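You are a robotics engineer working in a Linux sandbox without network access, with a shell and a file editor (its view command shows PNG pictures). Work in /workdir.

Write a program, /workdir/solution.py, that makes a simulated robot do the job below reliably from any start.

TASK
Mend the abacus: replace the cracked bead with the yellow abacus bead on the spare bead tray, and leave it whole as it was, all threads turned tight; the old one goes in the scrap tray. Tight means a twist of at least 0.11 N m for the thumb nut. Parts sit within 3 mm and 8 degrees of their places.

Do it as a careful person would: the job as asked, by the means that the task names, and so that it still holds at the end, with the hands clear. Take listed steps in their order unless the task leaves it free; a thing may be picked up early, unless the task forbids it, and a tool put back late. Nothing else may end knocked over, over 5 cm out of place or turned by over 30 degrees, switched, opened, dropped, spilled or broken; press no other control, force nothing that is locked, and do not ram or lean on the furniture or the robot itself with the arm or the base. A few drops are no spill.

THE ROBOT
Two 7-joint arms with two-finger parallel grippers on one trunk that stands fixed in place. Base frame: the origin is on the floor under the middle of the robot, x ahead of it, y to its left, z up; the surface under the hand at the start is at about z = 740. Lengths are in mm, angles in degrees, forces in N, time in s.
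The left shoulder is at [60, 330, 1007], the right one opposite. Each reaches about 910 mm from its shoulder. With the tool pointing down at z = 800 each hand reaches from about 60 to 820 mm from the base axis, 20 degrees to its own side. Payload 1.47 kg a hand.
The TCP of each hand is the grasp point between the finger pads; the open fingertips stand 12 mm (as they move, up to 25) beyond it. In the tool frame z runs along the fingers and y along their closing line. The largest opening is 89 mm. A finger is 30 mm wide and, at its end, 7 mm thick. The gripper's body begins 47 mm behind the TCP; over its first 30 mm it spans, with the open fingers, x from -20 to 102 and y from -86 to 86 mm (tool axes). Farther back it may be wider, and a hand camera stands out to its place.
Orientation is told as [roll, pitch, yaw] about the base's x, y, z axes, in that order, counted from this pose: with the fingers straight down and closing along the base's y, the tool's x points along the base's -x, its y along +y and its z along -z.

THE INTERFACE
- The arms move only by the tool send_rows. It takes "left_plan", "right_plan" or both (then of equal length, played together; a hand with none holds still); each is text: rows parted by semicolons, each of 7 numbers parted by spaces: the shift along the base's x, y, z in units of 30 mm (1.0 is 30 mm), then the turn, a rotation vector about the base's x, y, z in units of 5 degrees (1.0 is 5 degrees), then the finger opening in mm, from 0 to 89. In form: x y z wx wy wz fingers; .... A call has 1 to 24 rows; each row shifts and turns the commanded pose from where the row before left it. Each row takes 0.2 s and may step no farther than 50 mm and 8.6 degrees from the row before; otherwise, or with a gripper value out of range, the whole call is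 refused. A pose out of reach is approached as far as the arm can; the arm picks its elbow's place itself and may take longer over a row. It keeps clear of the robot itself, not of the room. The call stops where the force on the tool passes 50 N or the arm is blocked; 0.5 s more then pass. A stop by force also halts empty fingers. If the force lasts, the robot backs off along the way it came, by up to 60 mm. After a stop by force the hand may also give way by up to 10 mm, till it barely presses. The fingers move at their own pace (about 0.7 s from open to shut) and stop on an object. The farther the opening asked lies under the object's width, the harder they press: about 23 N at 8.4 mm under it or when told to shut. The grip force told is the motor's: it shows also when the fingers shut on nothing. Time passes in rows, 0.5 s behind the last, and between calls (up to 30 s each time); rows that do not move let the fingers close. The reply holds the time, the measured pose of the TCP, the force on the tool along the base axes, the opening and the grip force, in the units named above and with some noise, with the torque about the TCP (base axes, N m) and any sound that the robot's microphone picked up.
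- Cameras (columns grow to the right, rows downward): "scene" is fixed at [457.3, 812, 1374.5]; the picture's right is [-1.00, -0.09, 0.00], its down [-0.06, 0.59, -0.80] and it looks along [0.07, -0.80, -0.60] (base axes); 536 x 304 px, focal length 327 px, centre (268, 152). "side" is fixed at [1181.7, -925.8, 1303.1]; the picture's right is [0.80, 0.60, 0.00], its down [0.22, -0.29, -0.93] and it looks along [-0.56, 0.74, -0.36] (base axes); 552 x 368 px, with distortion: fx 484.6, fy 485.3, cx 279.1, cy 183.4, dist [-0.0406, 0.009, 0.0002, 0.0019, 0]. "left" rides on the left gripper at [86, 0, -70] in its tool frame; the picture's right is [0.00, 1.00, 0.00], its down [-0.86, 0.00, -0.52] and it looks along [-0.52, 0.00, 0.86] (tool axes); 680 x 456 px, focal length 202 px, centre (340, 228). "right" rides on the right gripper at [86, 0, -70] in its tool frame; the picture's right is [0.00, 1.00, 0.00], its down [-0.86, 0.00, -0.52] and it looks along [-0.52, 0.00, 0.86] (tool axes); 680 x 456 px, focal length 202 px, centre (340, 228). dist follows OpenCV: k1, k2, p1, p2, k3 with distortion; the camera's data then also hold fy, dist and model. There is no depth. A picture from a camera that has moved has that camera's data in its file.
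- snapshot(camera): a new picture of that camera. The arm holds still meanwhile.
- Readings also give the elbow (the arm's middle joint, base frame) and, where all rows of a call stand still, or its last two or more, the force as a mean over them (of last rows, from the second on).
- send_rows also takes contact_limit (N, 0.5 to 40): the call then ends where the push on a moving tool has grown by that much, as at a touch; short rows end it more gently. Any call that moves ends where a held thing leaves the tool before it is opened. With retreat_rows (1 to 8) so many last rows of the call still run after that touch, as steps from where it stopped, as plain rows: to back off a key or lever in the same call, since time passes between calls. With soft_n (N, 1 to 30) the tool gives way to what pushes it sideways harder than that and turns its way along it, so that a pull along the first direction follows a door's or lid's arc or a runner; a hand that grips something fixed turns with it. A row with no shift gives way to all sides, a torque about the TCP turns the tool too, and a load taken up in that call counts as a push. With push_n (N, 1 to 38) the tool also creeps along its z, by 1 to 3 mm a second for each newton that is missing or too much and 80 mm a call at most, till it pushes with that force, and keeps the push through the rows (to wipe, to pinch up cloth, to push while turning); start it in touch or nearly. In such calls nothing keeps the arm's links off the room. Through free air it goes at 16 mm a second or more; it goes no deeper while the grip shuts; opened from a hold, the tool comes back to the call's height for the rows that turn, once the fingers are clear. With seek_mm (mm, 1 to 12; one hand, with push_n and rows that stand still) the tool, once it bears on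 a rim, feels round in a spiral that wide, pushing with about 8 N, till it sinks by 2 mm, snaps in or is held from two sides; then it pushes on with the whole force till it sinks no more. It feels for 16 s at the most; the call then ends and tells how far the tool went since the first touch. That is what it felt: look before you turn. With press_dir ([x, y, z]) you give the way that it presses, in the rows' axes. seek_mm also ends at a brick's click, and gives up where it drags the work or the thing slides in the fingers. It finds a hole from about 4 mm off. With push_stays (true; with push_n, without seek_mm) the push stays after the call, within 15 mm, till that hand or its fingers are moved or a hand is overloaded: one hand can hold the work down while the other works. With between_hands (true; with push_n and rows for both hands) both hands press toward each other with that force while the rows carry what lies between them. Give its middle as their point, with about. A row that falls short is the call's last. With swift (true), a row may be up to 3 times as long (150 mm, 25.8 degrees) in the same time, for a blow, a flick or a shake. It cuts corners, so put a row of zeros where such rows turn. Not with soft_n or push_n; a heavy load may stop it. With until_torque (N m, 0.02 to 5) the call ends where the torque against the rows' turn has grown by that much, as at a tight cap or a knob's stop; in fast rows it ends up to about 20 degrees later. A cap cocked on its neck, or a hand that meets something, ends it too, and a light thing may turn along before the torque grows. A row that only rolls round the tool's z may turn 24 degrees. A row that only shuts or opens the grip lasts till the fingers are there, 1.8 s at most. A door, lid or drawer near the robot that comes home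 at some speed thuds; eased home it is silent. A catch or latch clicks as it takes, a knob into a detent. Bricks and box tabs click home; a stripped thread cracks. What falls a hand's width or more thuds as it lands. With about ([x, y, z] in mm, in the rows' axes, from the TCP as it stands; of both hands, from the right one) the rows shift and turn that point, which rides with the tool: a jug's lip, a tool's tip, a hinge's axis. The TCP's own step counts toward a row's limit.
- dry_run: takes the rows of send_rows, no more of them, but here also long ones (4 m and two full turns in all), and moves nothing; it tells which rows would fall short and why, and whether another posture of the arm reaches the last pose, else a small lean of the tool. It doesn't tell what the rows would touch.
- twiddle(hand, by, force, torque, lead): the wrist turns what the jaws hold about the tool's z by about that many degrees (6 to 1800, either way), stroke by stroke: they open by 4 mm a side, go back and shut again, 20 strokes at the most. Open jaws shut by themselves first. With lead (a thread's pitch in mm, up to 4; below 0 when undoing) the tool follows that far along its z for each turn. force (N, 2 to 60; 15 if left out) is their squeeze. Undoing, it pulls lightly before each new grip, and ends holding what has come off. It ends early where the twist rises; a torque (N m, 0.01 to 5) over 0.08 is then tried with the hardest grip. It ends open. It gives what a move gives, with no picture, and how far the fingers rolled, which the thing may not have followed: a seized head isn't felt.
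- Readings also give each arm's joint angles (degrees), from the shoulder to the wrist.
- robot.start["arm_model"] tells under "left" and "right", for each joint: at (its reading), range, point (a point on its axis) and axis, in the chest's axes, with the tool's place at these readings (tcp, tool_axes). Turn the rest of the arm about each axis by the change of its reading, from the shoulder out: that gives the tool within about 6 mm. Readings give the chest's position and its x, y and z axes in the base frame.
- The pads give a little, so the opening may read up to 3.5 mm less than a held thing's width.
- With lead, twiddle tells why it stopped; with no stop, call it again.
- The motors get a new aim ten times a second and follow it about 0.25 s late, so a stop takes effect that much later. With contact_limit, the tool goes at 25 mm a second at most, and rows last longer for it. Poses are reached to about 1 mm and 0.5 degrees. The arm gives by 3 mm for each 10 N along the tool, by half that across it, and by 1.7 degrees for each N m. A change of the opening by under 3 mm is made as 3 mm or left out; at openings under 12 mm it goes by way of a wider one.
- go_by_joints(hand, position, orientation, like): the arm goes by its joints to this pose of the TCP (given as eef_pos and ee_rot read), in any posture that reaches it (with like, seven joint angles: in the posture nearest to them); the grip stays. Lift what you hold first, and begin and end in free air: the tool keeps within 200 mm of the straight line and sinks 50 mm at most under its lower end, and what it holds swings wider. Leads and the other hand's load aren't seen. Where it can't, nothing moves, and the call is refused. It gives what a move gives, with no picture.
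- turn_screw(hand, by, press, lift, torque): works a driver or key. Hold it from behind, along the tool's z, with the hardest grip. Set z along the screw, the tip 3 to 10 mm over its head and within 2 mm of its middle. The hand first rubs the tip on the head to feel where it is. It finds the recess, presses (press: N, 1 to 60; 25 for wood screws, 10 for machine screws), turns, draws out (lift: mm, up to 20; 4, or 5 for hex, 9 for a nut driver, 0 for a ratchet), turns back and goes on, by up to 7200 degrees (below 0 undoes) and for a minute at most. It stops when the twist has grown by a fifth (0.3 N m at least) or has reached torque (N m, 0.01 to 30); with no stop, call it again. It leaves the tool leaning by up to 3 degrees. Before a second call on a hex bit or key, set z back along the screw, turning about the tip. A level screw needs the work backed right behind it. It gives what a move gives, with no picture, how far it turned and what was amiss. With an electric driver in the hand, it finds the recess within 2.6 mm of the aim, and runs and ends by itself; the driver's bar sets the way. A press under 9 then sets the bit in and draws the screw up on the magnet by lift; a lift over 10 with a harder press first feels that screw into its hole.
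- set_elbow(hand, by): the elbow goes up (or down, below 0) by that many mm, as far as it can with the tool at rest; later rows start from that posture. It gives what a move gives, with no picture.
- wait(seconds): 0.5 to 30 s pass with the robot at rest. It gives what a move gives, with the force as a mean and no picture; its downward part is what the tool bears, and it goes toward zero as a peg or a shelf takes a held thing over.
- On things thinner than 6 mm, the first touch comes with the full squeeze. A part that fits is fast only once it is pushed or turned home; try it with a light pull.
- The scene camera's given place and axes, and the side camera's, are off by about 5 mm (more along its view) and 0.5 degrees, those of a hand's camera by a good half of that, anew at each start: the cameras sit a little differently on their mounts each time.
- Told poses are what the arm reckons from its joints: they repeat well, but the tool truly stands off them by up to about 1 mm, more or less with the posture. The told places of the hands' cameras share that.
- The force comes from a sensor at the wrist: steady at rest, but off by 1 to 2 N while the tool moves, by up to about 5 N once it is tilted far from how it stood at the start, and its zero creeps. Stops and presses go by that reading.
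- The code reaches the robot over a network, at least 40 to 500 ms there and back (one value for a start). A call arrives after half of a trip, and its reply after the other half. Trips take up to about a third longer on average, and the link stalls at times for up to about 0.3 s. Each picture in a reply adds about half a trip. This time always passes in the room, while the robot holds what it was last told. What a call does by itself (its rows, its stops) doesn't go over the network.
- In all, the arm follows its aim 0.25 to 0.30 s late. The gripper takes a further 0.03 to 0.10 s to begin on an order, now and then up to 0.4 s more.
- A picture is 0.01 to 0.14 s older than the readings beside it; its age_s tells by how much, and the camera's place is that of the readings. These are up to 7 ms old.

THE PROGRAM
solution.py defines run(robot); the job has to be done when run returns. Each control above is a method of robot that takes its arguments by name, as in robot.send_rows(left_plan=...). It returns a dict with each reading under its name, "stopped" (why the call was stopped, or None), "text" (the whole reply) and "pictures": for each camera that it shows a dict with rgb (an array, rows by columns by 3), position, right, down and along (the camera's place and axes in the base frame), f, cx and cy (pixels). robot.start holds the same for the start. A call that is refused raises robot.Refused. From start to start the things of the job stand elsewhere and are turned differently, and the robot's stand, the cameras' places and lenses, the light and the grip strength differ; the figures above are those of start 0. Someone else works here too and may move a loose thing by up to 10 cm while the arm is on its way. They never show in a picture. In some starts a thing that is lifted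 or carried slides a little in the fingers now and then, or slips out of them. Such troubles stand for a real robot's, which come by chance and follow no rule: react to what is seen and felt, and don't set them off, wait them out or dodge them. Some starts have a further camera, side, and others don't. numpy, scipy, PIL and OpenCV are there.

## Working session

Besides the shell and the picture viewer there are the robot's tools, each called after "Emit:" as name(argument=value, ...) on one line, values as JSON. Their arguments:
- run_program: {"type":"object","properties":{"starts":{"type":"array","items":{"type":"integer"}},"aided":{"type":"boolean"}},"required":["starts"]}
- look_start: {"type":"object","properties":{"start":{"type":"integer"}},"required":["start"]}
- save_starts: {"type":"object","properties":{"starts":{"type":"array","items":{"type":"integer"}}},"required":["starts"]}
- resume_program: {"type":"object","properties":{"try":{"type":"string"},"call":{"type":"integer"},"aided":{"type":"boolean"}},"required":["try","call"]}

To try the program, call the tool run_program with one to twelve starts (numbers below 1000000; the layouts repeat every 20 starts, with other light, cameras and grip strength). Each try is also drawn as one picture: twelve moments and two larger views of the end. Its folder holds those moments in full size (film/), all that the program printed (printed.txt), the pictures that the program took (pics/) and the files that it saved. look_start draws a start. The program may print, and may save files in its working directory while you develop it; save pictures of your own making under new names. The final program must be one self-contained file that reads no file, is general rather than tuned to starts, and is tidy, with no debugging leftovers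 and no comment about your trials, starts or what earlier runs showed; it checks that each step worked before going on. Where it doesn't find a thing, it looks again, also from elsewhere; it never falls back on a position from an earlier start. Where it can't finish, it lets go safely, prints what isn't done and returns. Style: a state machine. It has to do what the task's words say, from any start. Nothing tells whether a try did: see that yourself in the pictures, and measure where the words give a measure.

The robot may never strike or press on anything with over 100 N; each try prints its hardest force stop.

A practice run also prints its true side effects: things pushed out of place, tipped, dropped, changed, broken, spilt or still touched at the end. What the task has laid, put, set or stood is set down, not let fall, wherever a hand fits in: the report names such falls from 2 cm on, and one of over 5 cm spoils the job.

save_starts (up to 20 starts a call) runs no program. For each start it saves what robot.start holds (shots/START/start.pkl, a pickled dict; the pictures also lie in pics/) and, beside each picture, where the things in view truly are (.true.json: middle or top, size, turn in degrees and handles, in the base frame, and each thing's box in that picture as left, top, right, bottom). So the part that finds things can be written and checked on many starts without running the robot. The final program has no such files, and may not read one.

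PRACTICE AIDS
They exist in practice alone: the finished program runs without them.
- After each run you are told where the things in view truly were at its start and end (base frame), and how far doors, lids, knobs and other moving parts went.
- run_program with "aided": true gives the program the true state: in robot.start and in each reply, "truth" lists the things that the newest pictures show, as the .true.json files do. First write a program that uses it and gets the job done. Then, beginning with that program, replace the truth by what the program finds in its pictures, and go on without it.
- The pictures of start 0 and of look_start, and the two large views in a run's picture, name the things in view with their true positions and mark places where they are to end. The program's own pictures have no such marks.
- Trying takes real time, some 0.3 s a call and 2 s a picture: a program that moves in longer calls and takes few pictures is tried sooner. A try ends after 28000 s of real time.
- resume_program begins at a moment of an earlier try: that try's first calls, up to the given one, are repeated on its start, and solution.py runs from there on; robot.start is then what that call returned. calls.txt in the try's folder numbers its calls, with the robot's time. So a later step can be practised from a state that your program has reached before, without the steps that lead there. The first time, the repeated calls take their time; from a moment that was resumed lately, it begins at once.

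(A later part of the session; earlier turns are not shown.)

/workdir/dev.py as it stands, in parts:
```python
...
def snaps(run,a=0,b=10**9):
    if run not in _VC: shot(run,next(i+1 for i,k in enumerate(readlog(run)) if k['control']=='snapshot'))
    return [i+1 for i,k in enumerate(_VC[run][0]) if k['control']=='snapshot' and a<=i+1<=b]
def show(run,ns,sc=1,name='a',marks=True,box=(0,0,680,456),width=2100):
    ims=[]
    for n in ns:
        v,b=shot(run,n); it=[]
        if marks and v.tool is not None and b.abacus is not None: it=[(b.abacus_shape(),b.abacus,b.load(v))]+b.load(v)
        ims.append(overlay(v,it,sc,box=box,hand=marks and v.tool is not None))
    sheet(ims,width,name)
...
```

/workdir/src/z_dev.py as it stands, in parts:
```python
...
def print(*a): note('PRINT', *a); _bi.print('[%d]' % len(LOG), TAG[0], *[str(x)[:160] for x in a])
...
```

View /workdir/v/a.png

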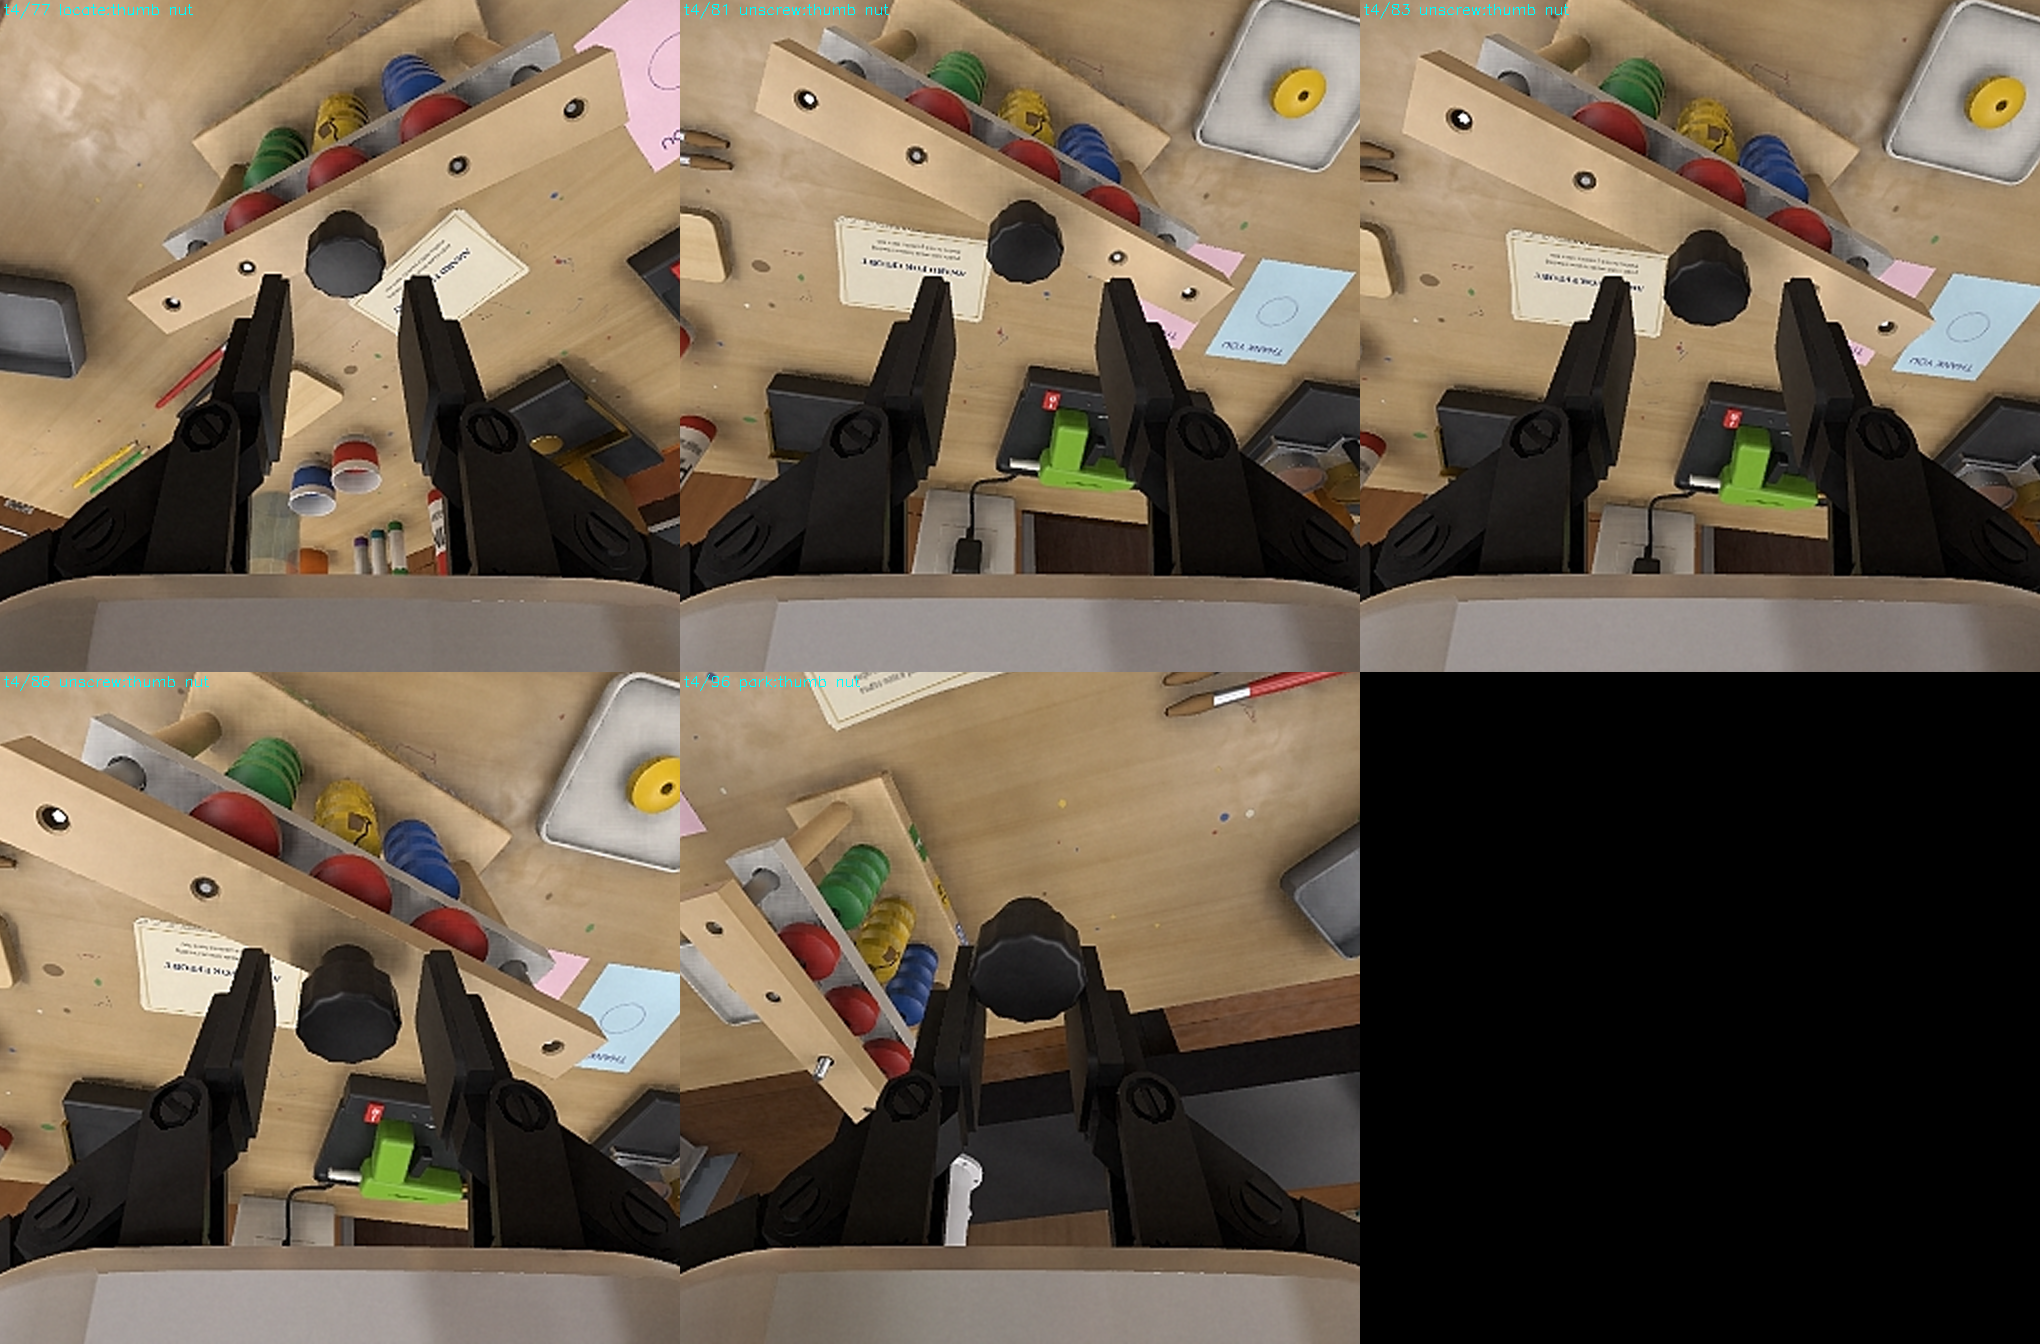

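```bash
cd /workdir && awk -F'[][ ]' '$2>=400 && $2<=430' runs/019_start4/notes.txt | cut -c1-170; python3 -c "
from dev import *
a=snaps('019_start4',405,425); print(a)
show('019_start4',a[:6],sc=2,box=(170,60,510,400),marks=False)
a=snaps('019_start9',418,440); print(a)
show('019_start9',a[:6],sc=2,box=(170,60,510,400),marks=False,name='b')
"
```

```text
[400 561s]    measure_abacus True [537.6 191.1 739.9] 91.6 s0.95
[400 561s]    height_over_seat ('beam', 0.5)
[400 561s] == pick_up:third red bead left wall 1331
[403 565s]    refine third red bead [465.3 -25.3 752. ] 0.0 s1.00
[406 567s]    refine third red bead [465.5 -25.2 752.5] -105.4 s0.98
[408 571s]    feel False to [465.5 -25.2 781. ] at [465.5 -25.  780.2] F[0.6 0.  0.2]
[409 573s]    feel False to [465.5 -25.2 766. ] at [465.4 -24.6 765.3] F[0.8 0.1 0. ]
[411 574s]    refine third red bead [466.  -24.9 752.6] -105.4 s0.97
[413 578s]    feel False to [465.5 -25.1 801.5] at [465.4 -24.9 801.7] F[ 0.5 -0.1 -0.5]
[415 580s] DROP ('pick_up', 'third red bead') 32.397766095593695
[415 580s] PRINT pick_up: practice drop
[415 580s] == recover:third red bead left wall 1352
[417 589s]    feel False to [465.4 -25.1 962. ] at [465.5 -25.3 963.7] F[ 0.5  0.2 -0.5]
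[418 590s] == locate:third red bead left wall 1359
[423 596s]    refine third red bead [ 872.4 -151.3  740. ] 0.0 s0.24
[427 605s]    refine third red bead [ 900.2 -148.3  740. ] 0.0 s0.59
[427 605s]    refine third red bead [1061.5 -154.1  740. ] 0.0 s0.29
[429 609s]    refine third red bead [ 871.6 -151.8  740. ] 0.0 s0.36
[406, 411, 421, 423, 425]
[419, 424, 434, 436, 438, 440]
```

View /workdir/v/a.png

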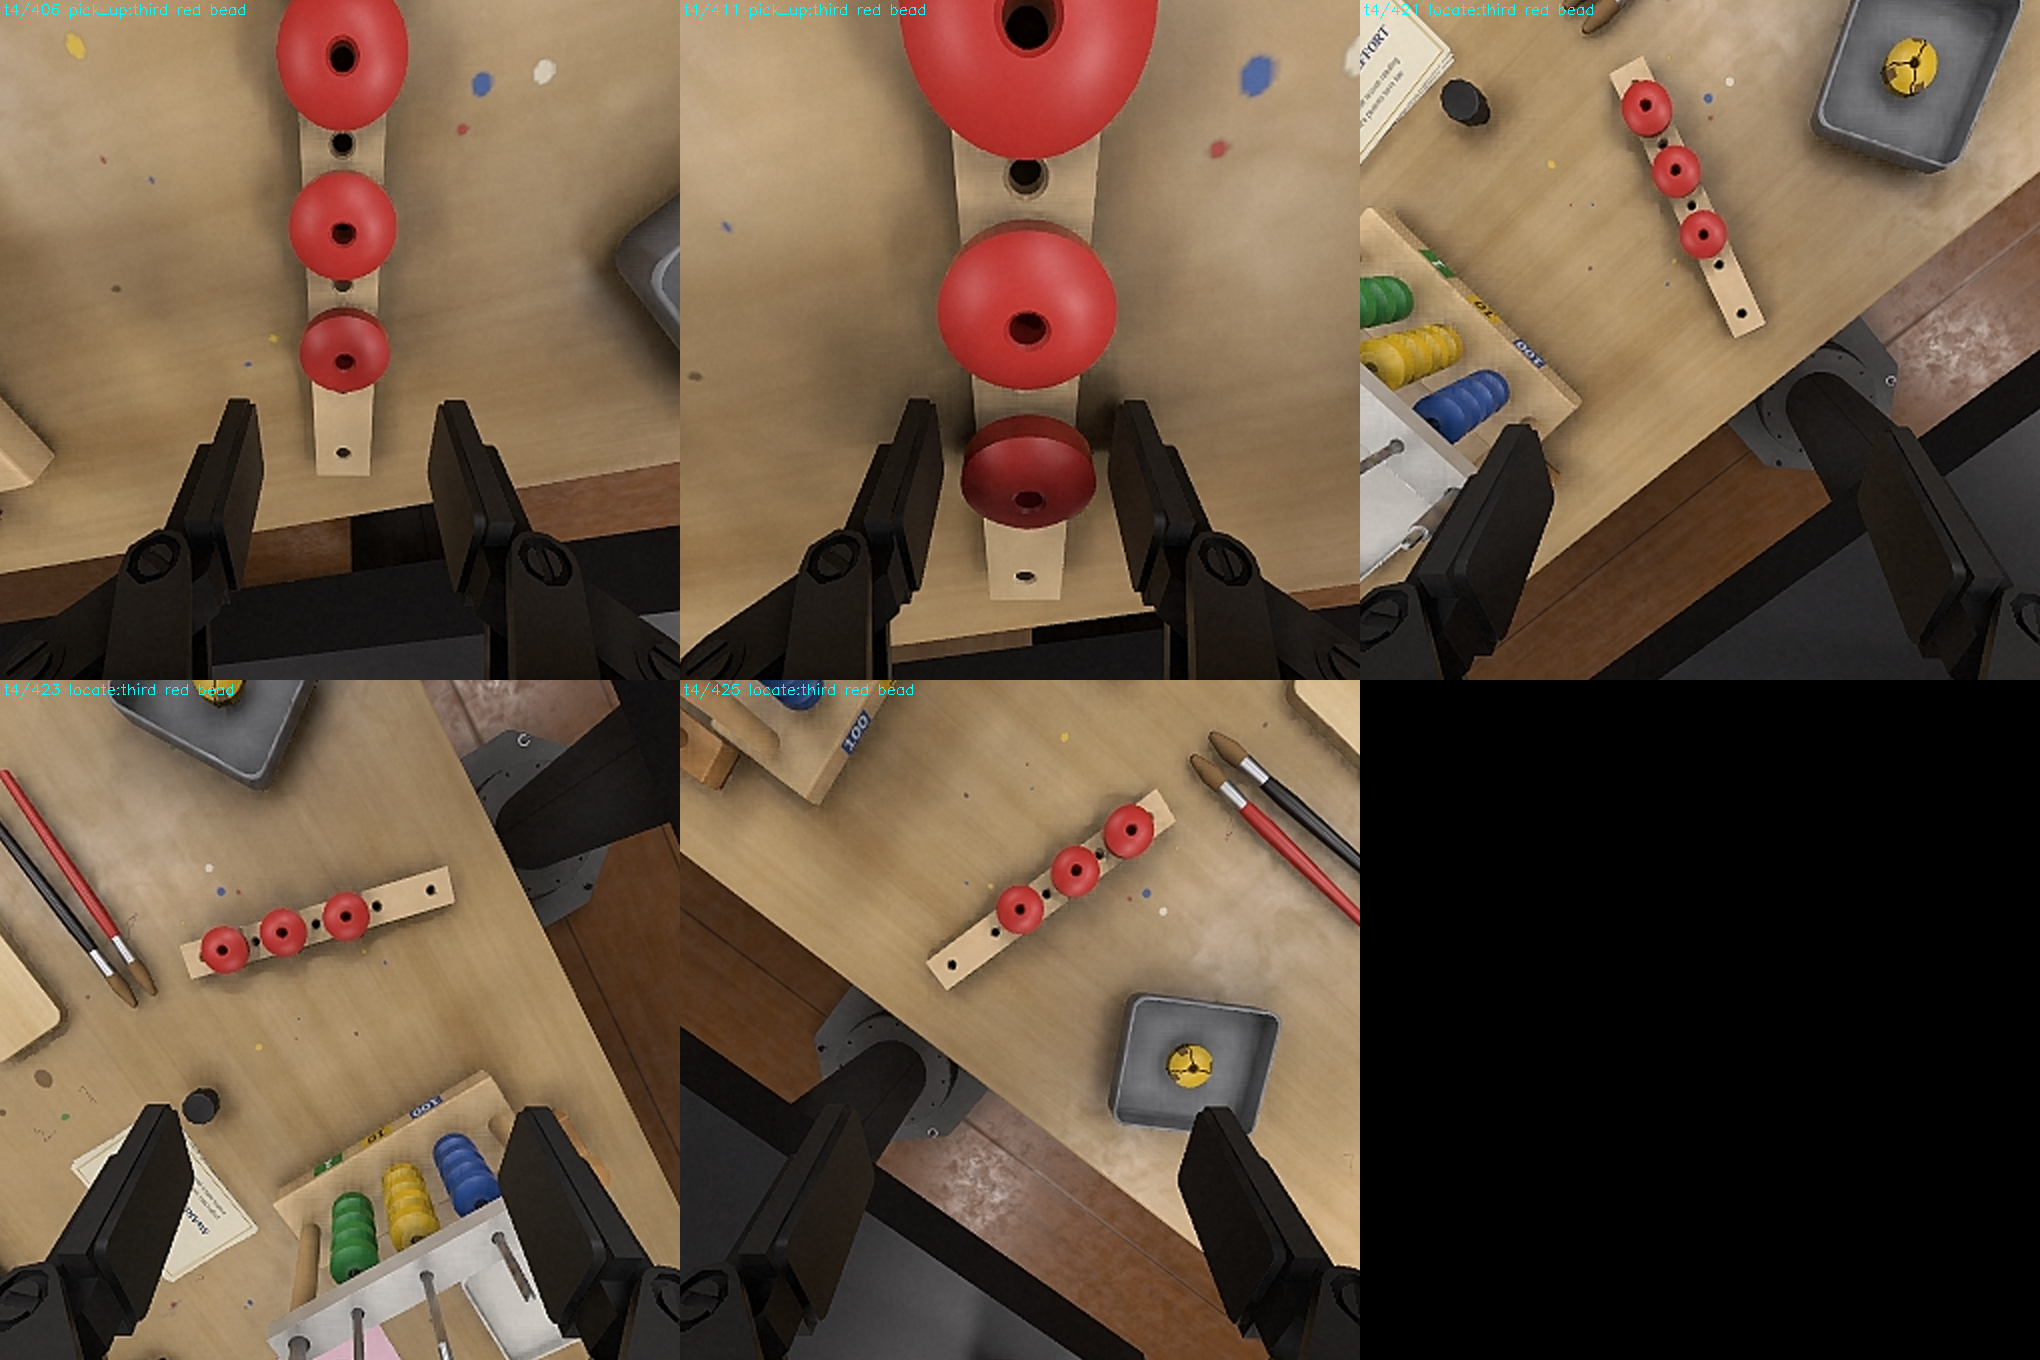

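View /workdir/v/b.png

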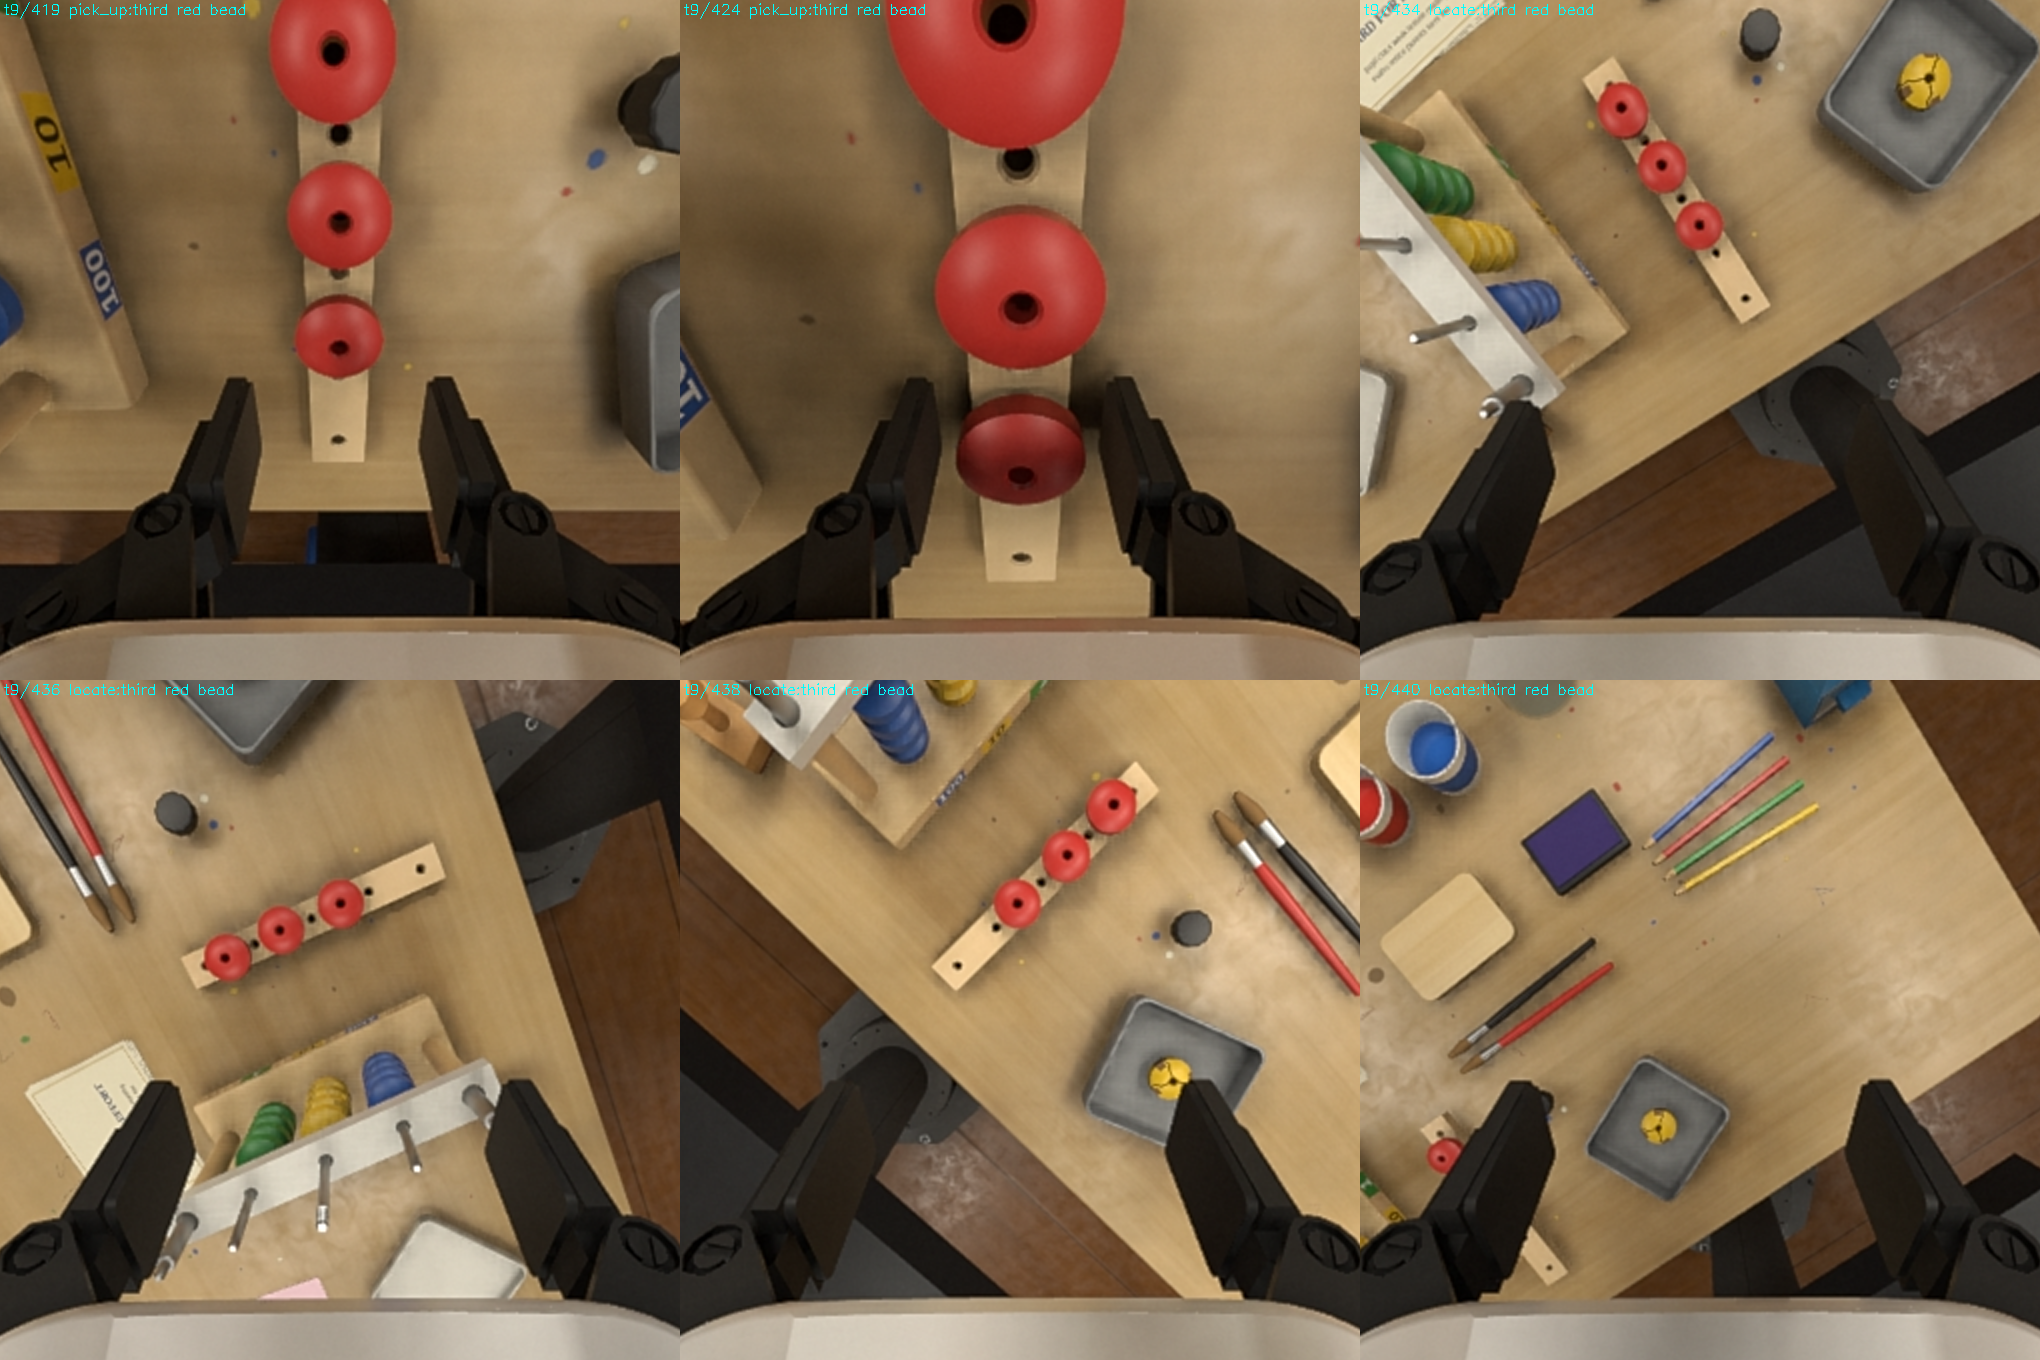

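```bash
cd /workdir && cat src/c_find.py
```

```text
# ---------------------------------------------------------------- finding things

class Grid:
    """Cells on the table, as a picture whose columns follow x and whose rows follow y."""

    def __init__(self, xs, ys, cell):
        self.origin, self.cell = np.array([xs[0], ys[0]], float), cell
        self.xy = np.stack(np.meshgrid(np.arange(*xs, cell), np.arange(*ys, cell)), axis=-1).astype(float)

    @staticmethod
    def around(point, reach, cell):
        return Grid((point[0] - reach, point[0] + reach), (point[1] - reach, point[1] + reach), cell)

    def points(self, z):
        return np.dstack([self.xy, np.full(self.xy.shape[:2], z)])

    def read(self, layer, points, outside=0.0):
        return sample(layer, (np.asarray(points)[..., :2] - self.origin) / self.cell, outside)

    def slid(self, layer, vector):
        """What the layer holds at that offset from each cell."""
        return self.read(layer, self.xy + vector[:2])

    def blurred(self, layer, width):
        return cv2.GaussianBlur(layer.astype(np.float32), (0, 0), width / self.cell)

    def ring(self, inner, outer):
        steps = np.arange(-int(outer / self.cell), int(outer / self.cell) + 1) * self.cell
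        radius = np.hypot(*np.meshgrid(steps, steps))
        return ((radius >= inner) & (radius <= outer)).astype(np.uint8)

    def ring_mean(self, layer, inner, outer):
        ring = self.ring(inner, outer).astype(np.float32)
        return cv2.filter2D(layer.astype(np.float32), -1, ring / ring.sum(), borderType=cv2.BORDER_CONSTANT)

    def paint(self, layer, points, value):
        """Fill the outline of these points."""
        cells = np.rint((points[:, :2] - self.origin) / self.cell).astype(np.int32)
        cv2.fillConvexPoly(layer, cv2.convexHull(cells), value)

    def peaks(self, score_at, yaws, least, spacing):
        """Up to four poses on the table at which the score peaks, the best first."""
        best, best_yaw = np.zeros(self.xy.shape[:2], np.float32), np.zeros(self.xy.shape[:2])
        for yaw in yaws:
            score = score_at(yaw)
            best_yaw[score > best] = yaw
            best = np.maximum(best, score)
        poses = []
        while len(poses) < 4 and best.max() > least:
            point = self.xy.reshape(-1, 2)[best.argmax()]
            poses.append(Pose.upright(at_height(point, TABLE), best_yaw.flat[best.argmax()]))
            best[np.linalg.norm(self.xy - point, axis=-1) < spacing] = 0
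        return poses


def search_abacus(views):
    """Rough poses of the abacus, from its three coloured stacks of beads."""
    grid = Grid((150, 950), (-550, 550), 5.0)
    stacks = []
    for colour, levels in (('blue', (35, 60, 85)), ('yellow', (35, 50, 70)), ('green', (35, 60, 85))):
        stacks.append([grid.blurred(np.mean([sample(view.colour(colour), view.project(grid.points(TABLE + z)))
                                             for z in levels], axis=0), 7.5) for view in views])

    def score_at(yaw):
        step = towards(yaw + 90) * ROD_PITCH
        return sum(np.cbrt(np.maximum(grid.slid(blue, step) - blue / 2, 0) * yellow
                           * np.maximum(grid.slid(green, -step) - green / 2, 0))
                   for blue, yellow, green in zip(*stacks))

    return grid.peaks(score_at, np.arange(-180, 180, 5.0), 0.12, 60)


def search_round(view, grid, covers, colour, radius, level):
    """Rough places of a round thing of that colour, which is widest at that level."""
    points = grid.points(level)
    pixels, shown = view.project(points), view.shows(points, covers)
    layer, red = (sample(view.colour(name), pixels) * shown for name in (colour, 'red'))
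    score = grid.ring_mean(layer - 3 * red * (colour != 'red'), 0, radius) - 2 * grid.ring_mean(layer, 1.5 * radius, 2 * radius)
    return grid.peaks(lambda yaw: score, [0.0], 0.45, 1.6 * radius)


def search_bar(view, grid, covers, colour):
    """Rough poses of a bar of that colour, from its five dark holes, which also match a hole or two further on."""
    points = grid.points(TABLE + BAR_HEIGHT)
    pixels, shown = view.project(points), view.shows(points, covers)
    light = sample(view.rgb, pixels).mean(axis=-1)
    holes = grid.blurred(ramp(light / (cv2.erode(light, grid.ring(9, 11)) + 1), 0.97, 0.85) * shown, 1.2)
    face = grid.ring_mean(sample(view.colour(colour), pixels) * shown, 0, 8)

    def score_at(yaw):
        along = towards(yaw + 90)
        return np.mean([grid.slid(holes, y * along) for y in (-POST_Y, -ROD_PITCH, 0, ROD_PITCH, POST_Y)], axis=0) \
            * np.mean([grid.slid(face - holes, y * along) for y in (-72, -25, 25, 72)], axis=0)

    return [pose.nudged([0, slip, 0, 0, 0, 0]) for pose in grid.peaks(score_at, np.arange(-90, 90, 2.5), 0.3, 70)[:2]
            for slip in (0, -47, 47, -94, 94)]


def search_scrap_tray(view, covers):
    """The middle of the grey tray that stands free on the table, or None.  Its walls are darker than its floor."""
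    grid = Grid.around(view.camera.p, 1.1 * (view.camera.p[2] - TABLE), 3.0)
    points = grid.points(TABLE + 15)
    pixels, shown = view.project(points), view.shows(points, covers)
    grey, wood = (sample(view.colour(colour), pixels) * shown for colour in ('grey', 'wood'))
    light, wood_around = sample(view.rgb, pixels)[..., 1], grid.ring_mean(wood, 80, 100)
    floor, walls = (grid.ring_mean(light, *radii) * wood_around / (grid.ring_mean(light * wood, 80, 100) + 1)
                    for radii in ((0, 35), (45, 57)))
    free = wood_around > 0.8 * grid.ring_mean(shown, 80, 100)
    likely = (grid.ring_mean(shown, 0, 80) > 0.97) & (grid.ring_mean(grey, 0, 45) > 0.55) \
        & (floor > 0.68) & (floor < 1.15) & (walls < 0.88)
    peaks = grid.peaks(lambda yaw: grid.blurred(shown - wood, 32) * free * (walls > 0.45), [0.0], 0.65, 100)
    return next((pose.p for pose in peaks if grid.read(likely.astype(np.float32), pose.p) > 0.5), None)


class TableMap:
    """How high things stand on the table, as far as the hands' cameras tell."""
    LOW, TALL, ABACUS = 30, 75, 198

    def __init__(self):
        self.grid = Grid((150, 1050), (-750, 1000), 4.0)
        self.height = np.full(self.grid.xy.shape[:2], self.TALL, np.uint8)
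        self.votes_for_table = np.zeros(self.height.shape)

    def update(self, view, abacus, covers, parts):
        """Enter what a view shows; the abacus and the known parts are left out."""
        points = self.grid.points(TABLE)
        near = np.linalg.norm(self.grid.xy - view.camera.p[:2], axis=-1) < 1.2 * (view.camera.p[2] - TABLE)
        shown, open_air = np.zeros_like(near), np.zeros_like(near)
        shown[near] = view.shows(points[near], covers)
        shown = cv2.erode(shown.astype(np.uint8), np.ones((5, 5))) > 0
        open_air[shown] = view.shows(points[shown], parts)
        pixels = view.project(points)
        light = self.grid.blurred(np.log(sample(view.rgb, pixels) + 6), 2.5)
        edge = np.hypot(*(cv2.Sobel(light, -1, *order) for order in ((1, 0), (0, 1)))).max(axis=-1) > 0.8
        foreign = sample(view.colour('wood'), pixels) < 0.5
        tall = cv2.morphologyEx((foreign & (sample(view.colour('pale'), pixels) < 0.5)).astype(np.uint8),
                                cv2.MORPH_OPEN, np.ones((3, 3))) > 0
        busy = (edge | foreign) & ~(cv2.dilate((shown & ~open_air).astype(np.uint8), np.ones((5, 5))) > 0)
        _, labels, sizes, _ = cv2.connectedComponentsWithStats(busy.astype(np.uint8))
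        busy &= sizes[labels, cv2.CC_STAT_AREA] > 25
        self.height[shown] = (busy * np.where(tall, self.TALL, self.LOW))[shown]
        self.votes_for_table[shown] += np.where(busy, -2, 1)[shown]
        self.grid.paint(self.height, abacus(box_corners((-56, 56), (-126, 126), (0,))), 0)

    def table_top(self):
        """The outline of the wide stretches of bare wood."""
        bare = cv2.morphologyEx((self.votes_for_table > 0).astype(np.uint8), cv2.MORPH_OPEN, np.ones((13, 13)))
        _, labels, sizes, _ = cv2.connectedComponentsWithStats(bare)
        wide = (bare > 0) & (sizes[labels, cv2.CC_STAT_AREA] > 1500)
        top = np.zeros_like(self.height)
        if wide.any():
            self.grid.paint(top, self.grid.xy[wide], 1)
        return top

    def room(self, abacus, outlines, tray=None):
        """The free space between the things seen, the abacus and the outlines; a tray at that point is left out."""
        grid, top = self.grid, self.table_top()
        height = self.height * cv2.erode(top, np.ones((5, 5)))
        if tray is not None:
            height[(np.linalg.norm(grid.xy - tray[:2], axis=-1) < 95) & (height == self.LOW)] = 0
        for outline in outlines:
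            grid.paint(height, outline, self.LOW)
        if abacus is not None:
            grid.paint(height, abacus(box_corners((-46, 46), (-118, 118), (0,))), self.ABACUS)
        distance = lambda free: cv2.distanceTransform(free.astype(np.uint8), cv2.DIST_L2, 5).clip(0, 99) * grid.cell
        return Room(grid, distance(top), {level: distance(height < level)
                                          for level in (self.LOW, self.TALL, self.ABACUS)})


class Room:
    """Distances to the table's edge, and to the things that reach each level."""

    def __init__(self, grid, to_edge, to_things):
        self.grid, self.to_edge, self.to_things = grid, to_edge, to_things

    def clearances(self, points, places):
        """For each level and place, how far these points, set down there, stay from the things of that level."""
        return np.array([self.grid.read(distance, places[:, None] + points[points[:, 2] < level + 6], 99.0).min(axis=1)
                         for level, distance in self.to_things.items()])

    def clearance(self, points, places):
        return self.clearances(points, places).min(axis=0)

    def inland(self, points, places):
        """For each place, how far these points stay from the table's edge."""
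        return self.grid.read(self.to_edge, places[:, None] + points).min(axis=1)
```

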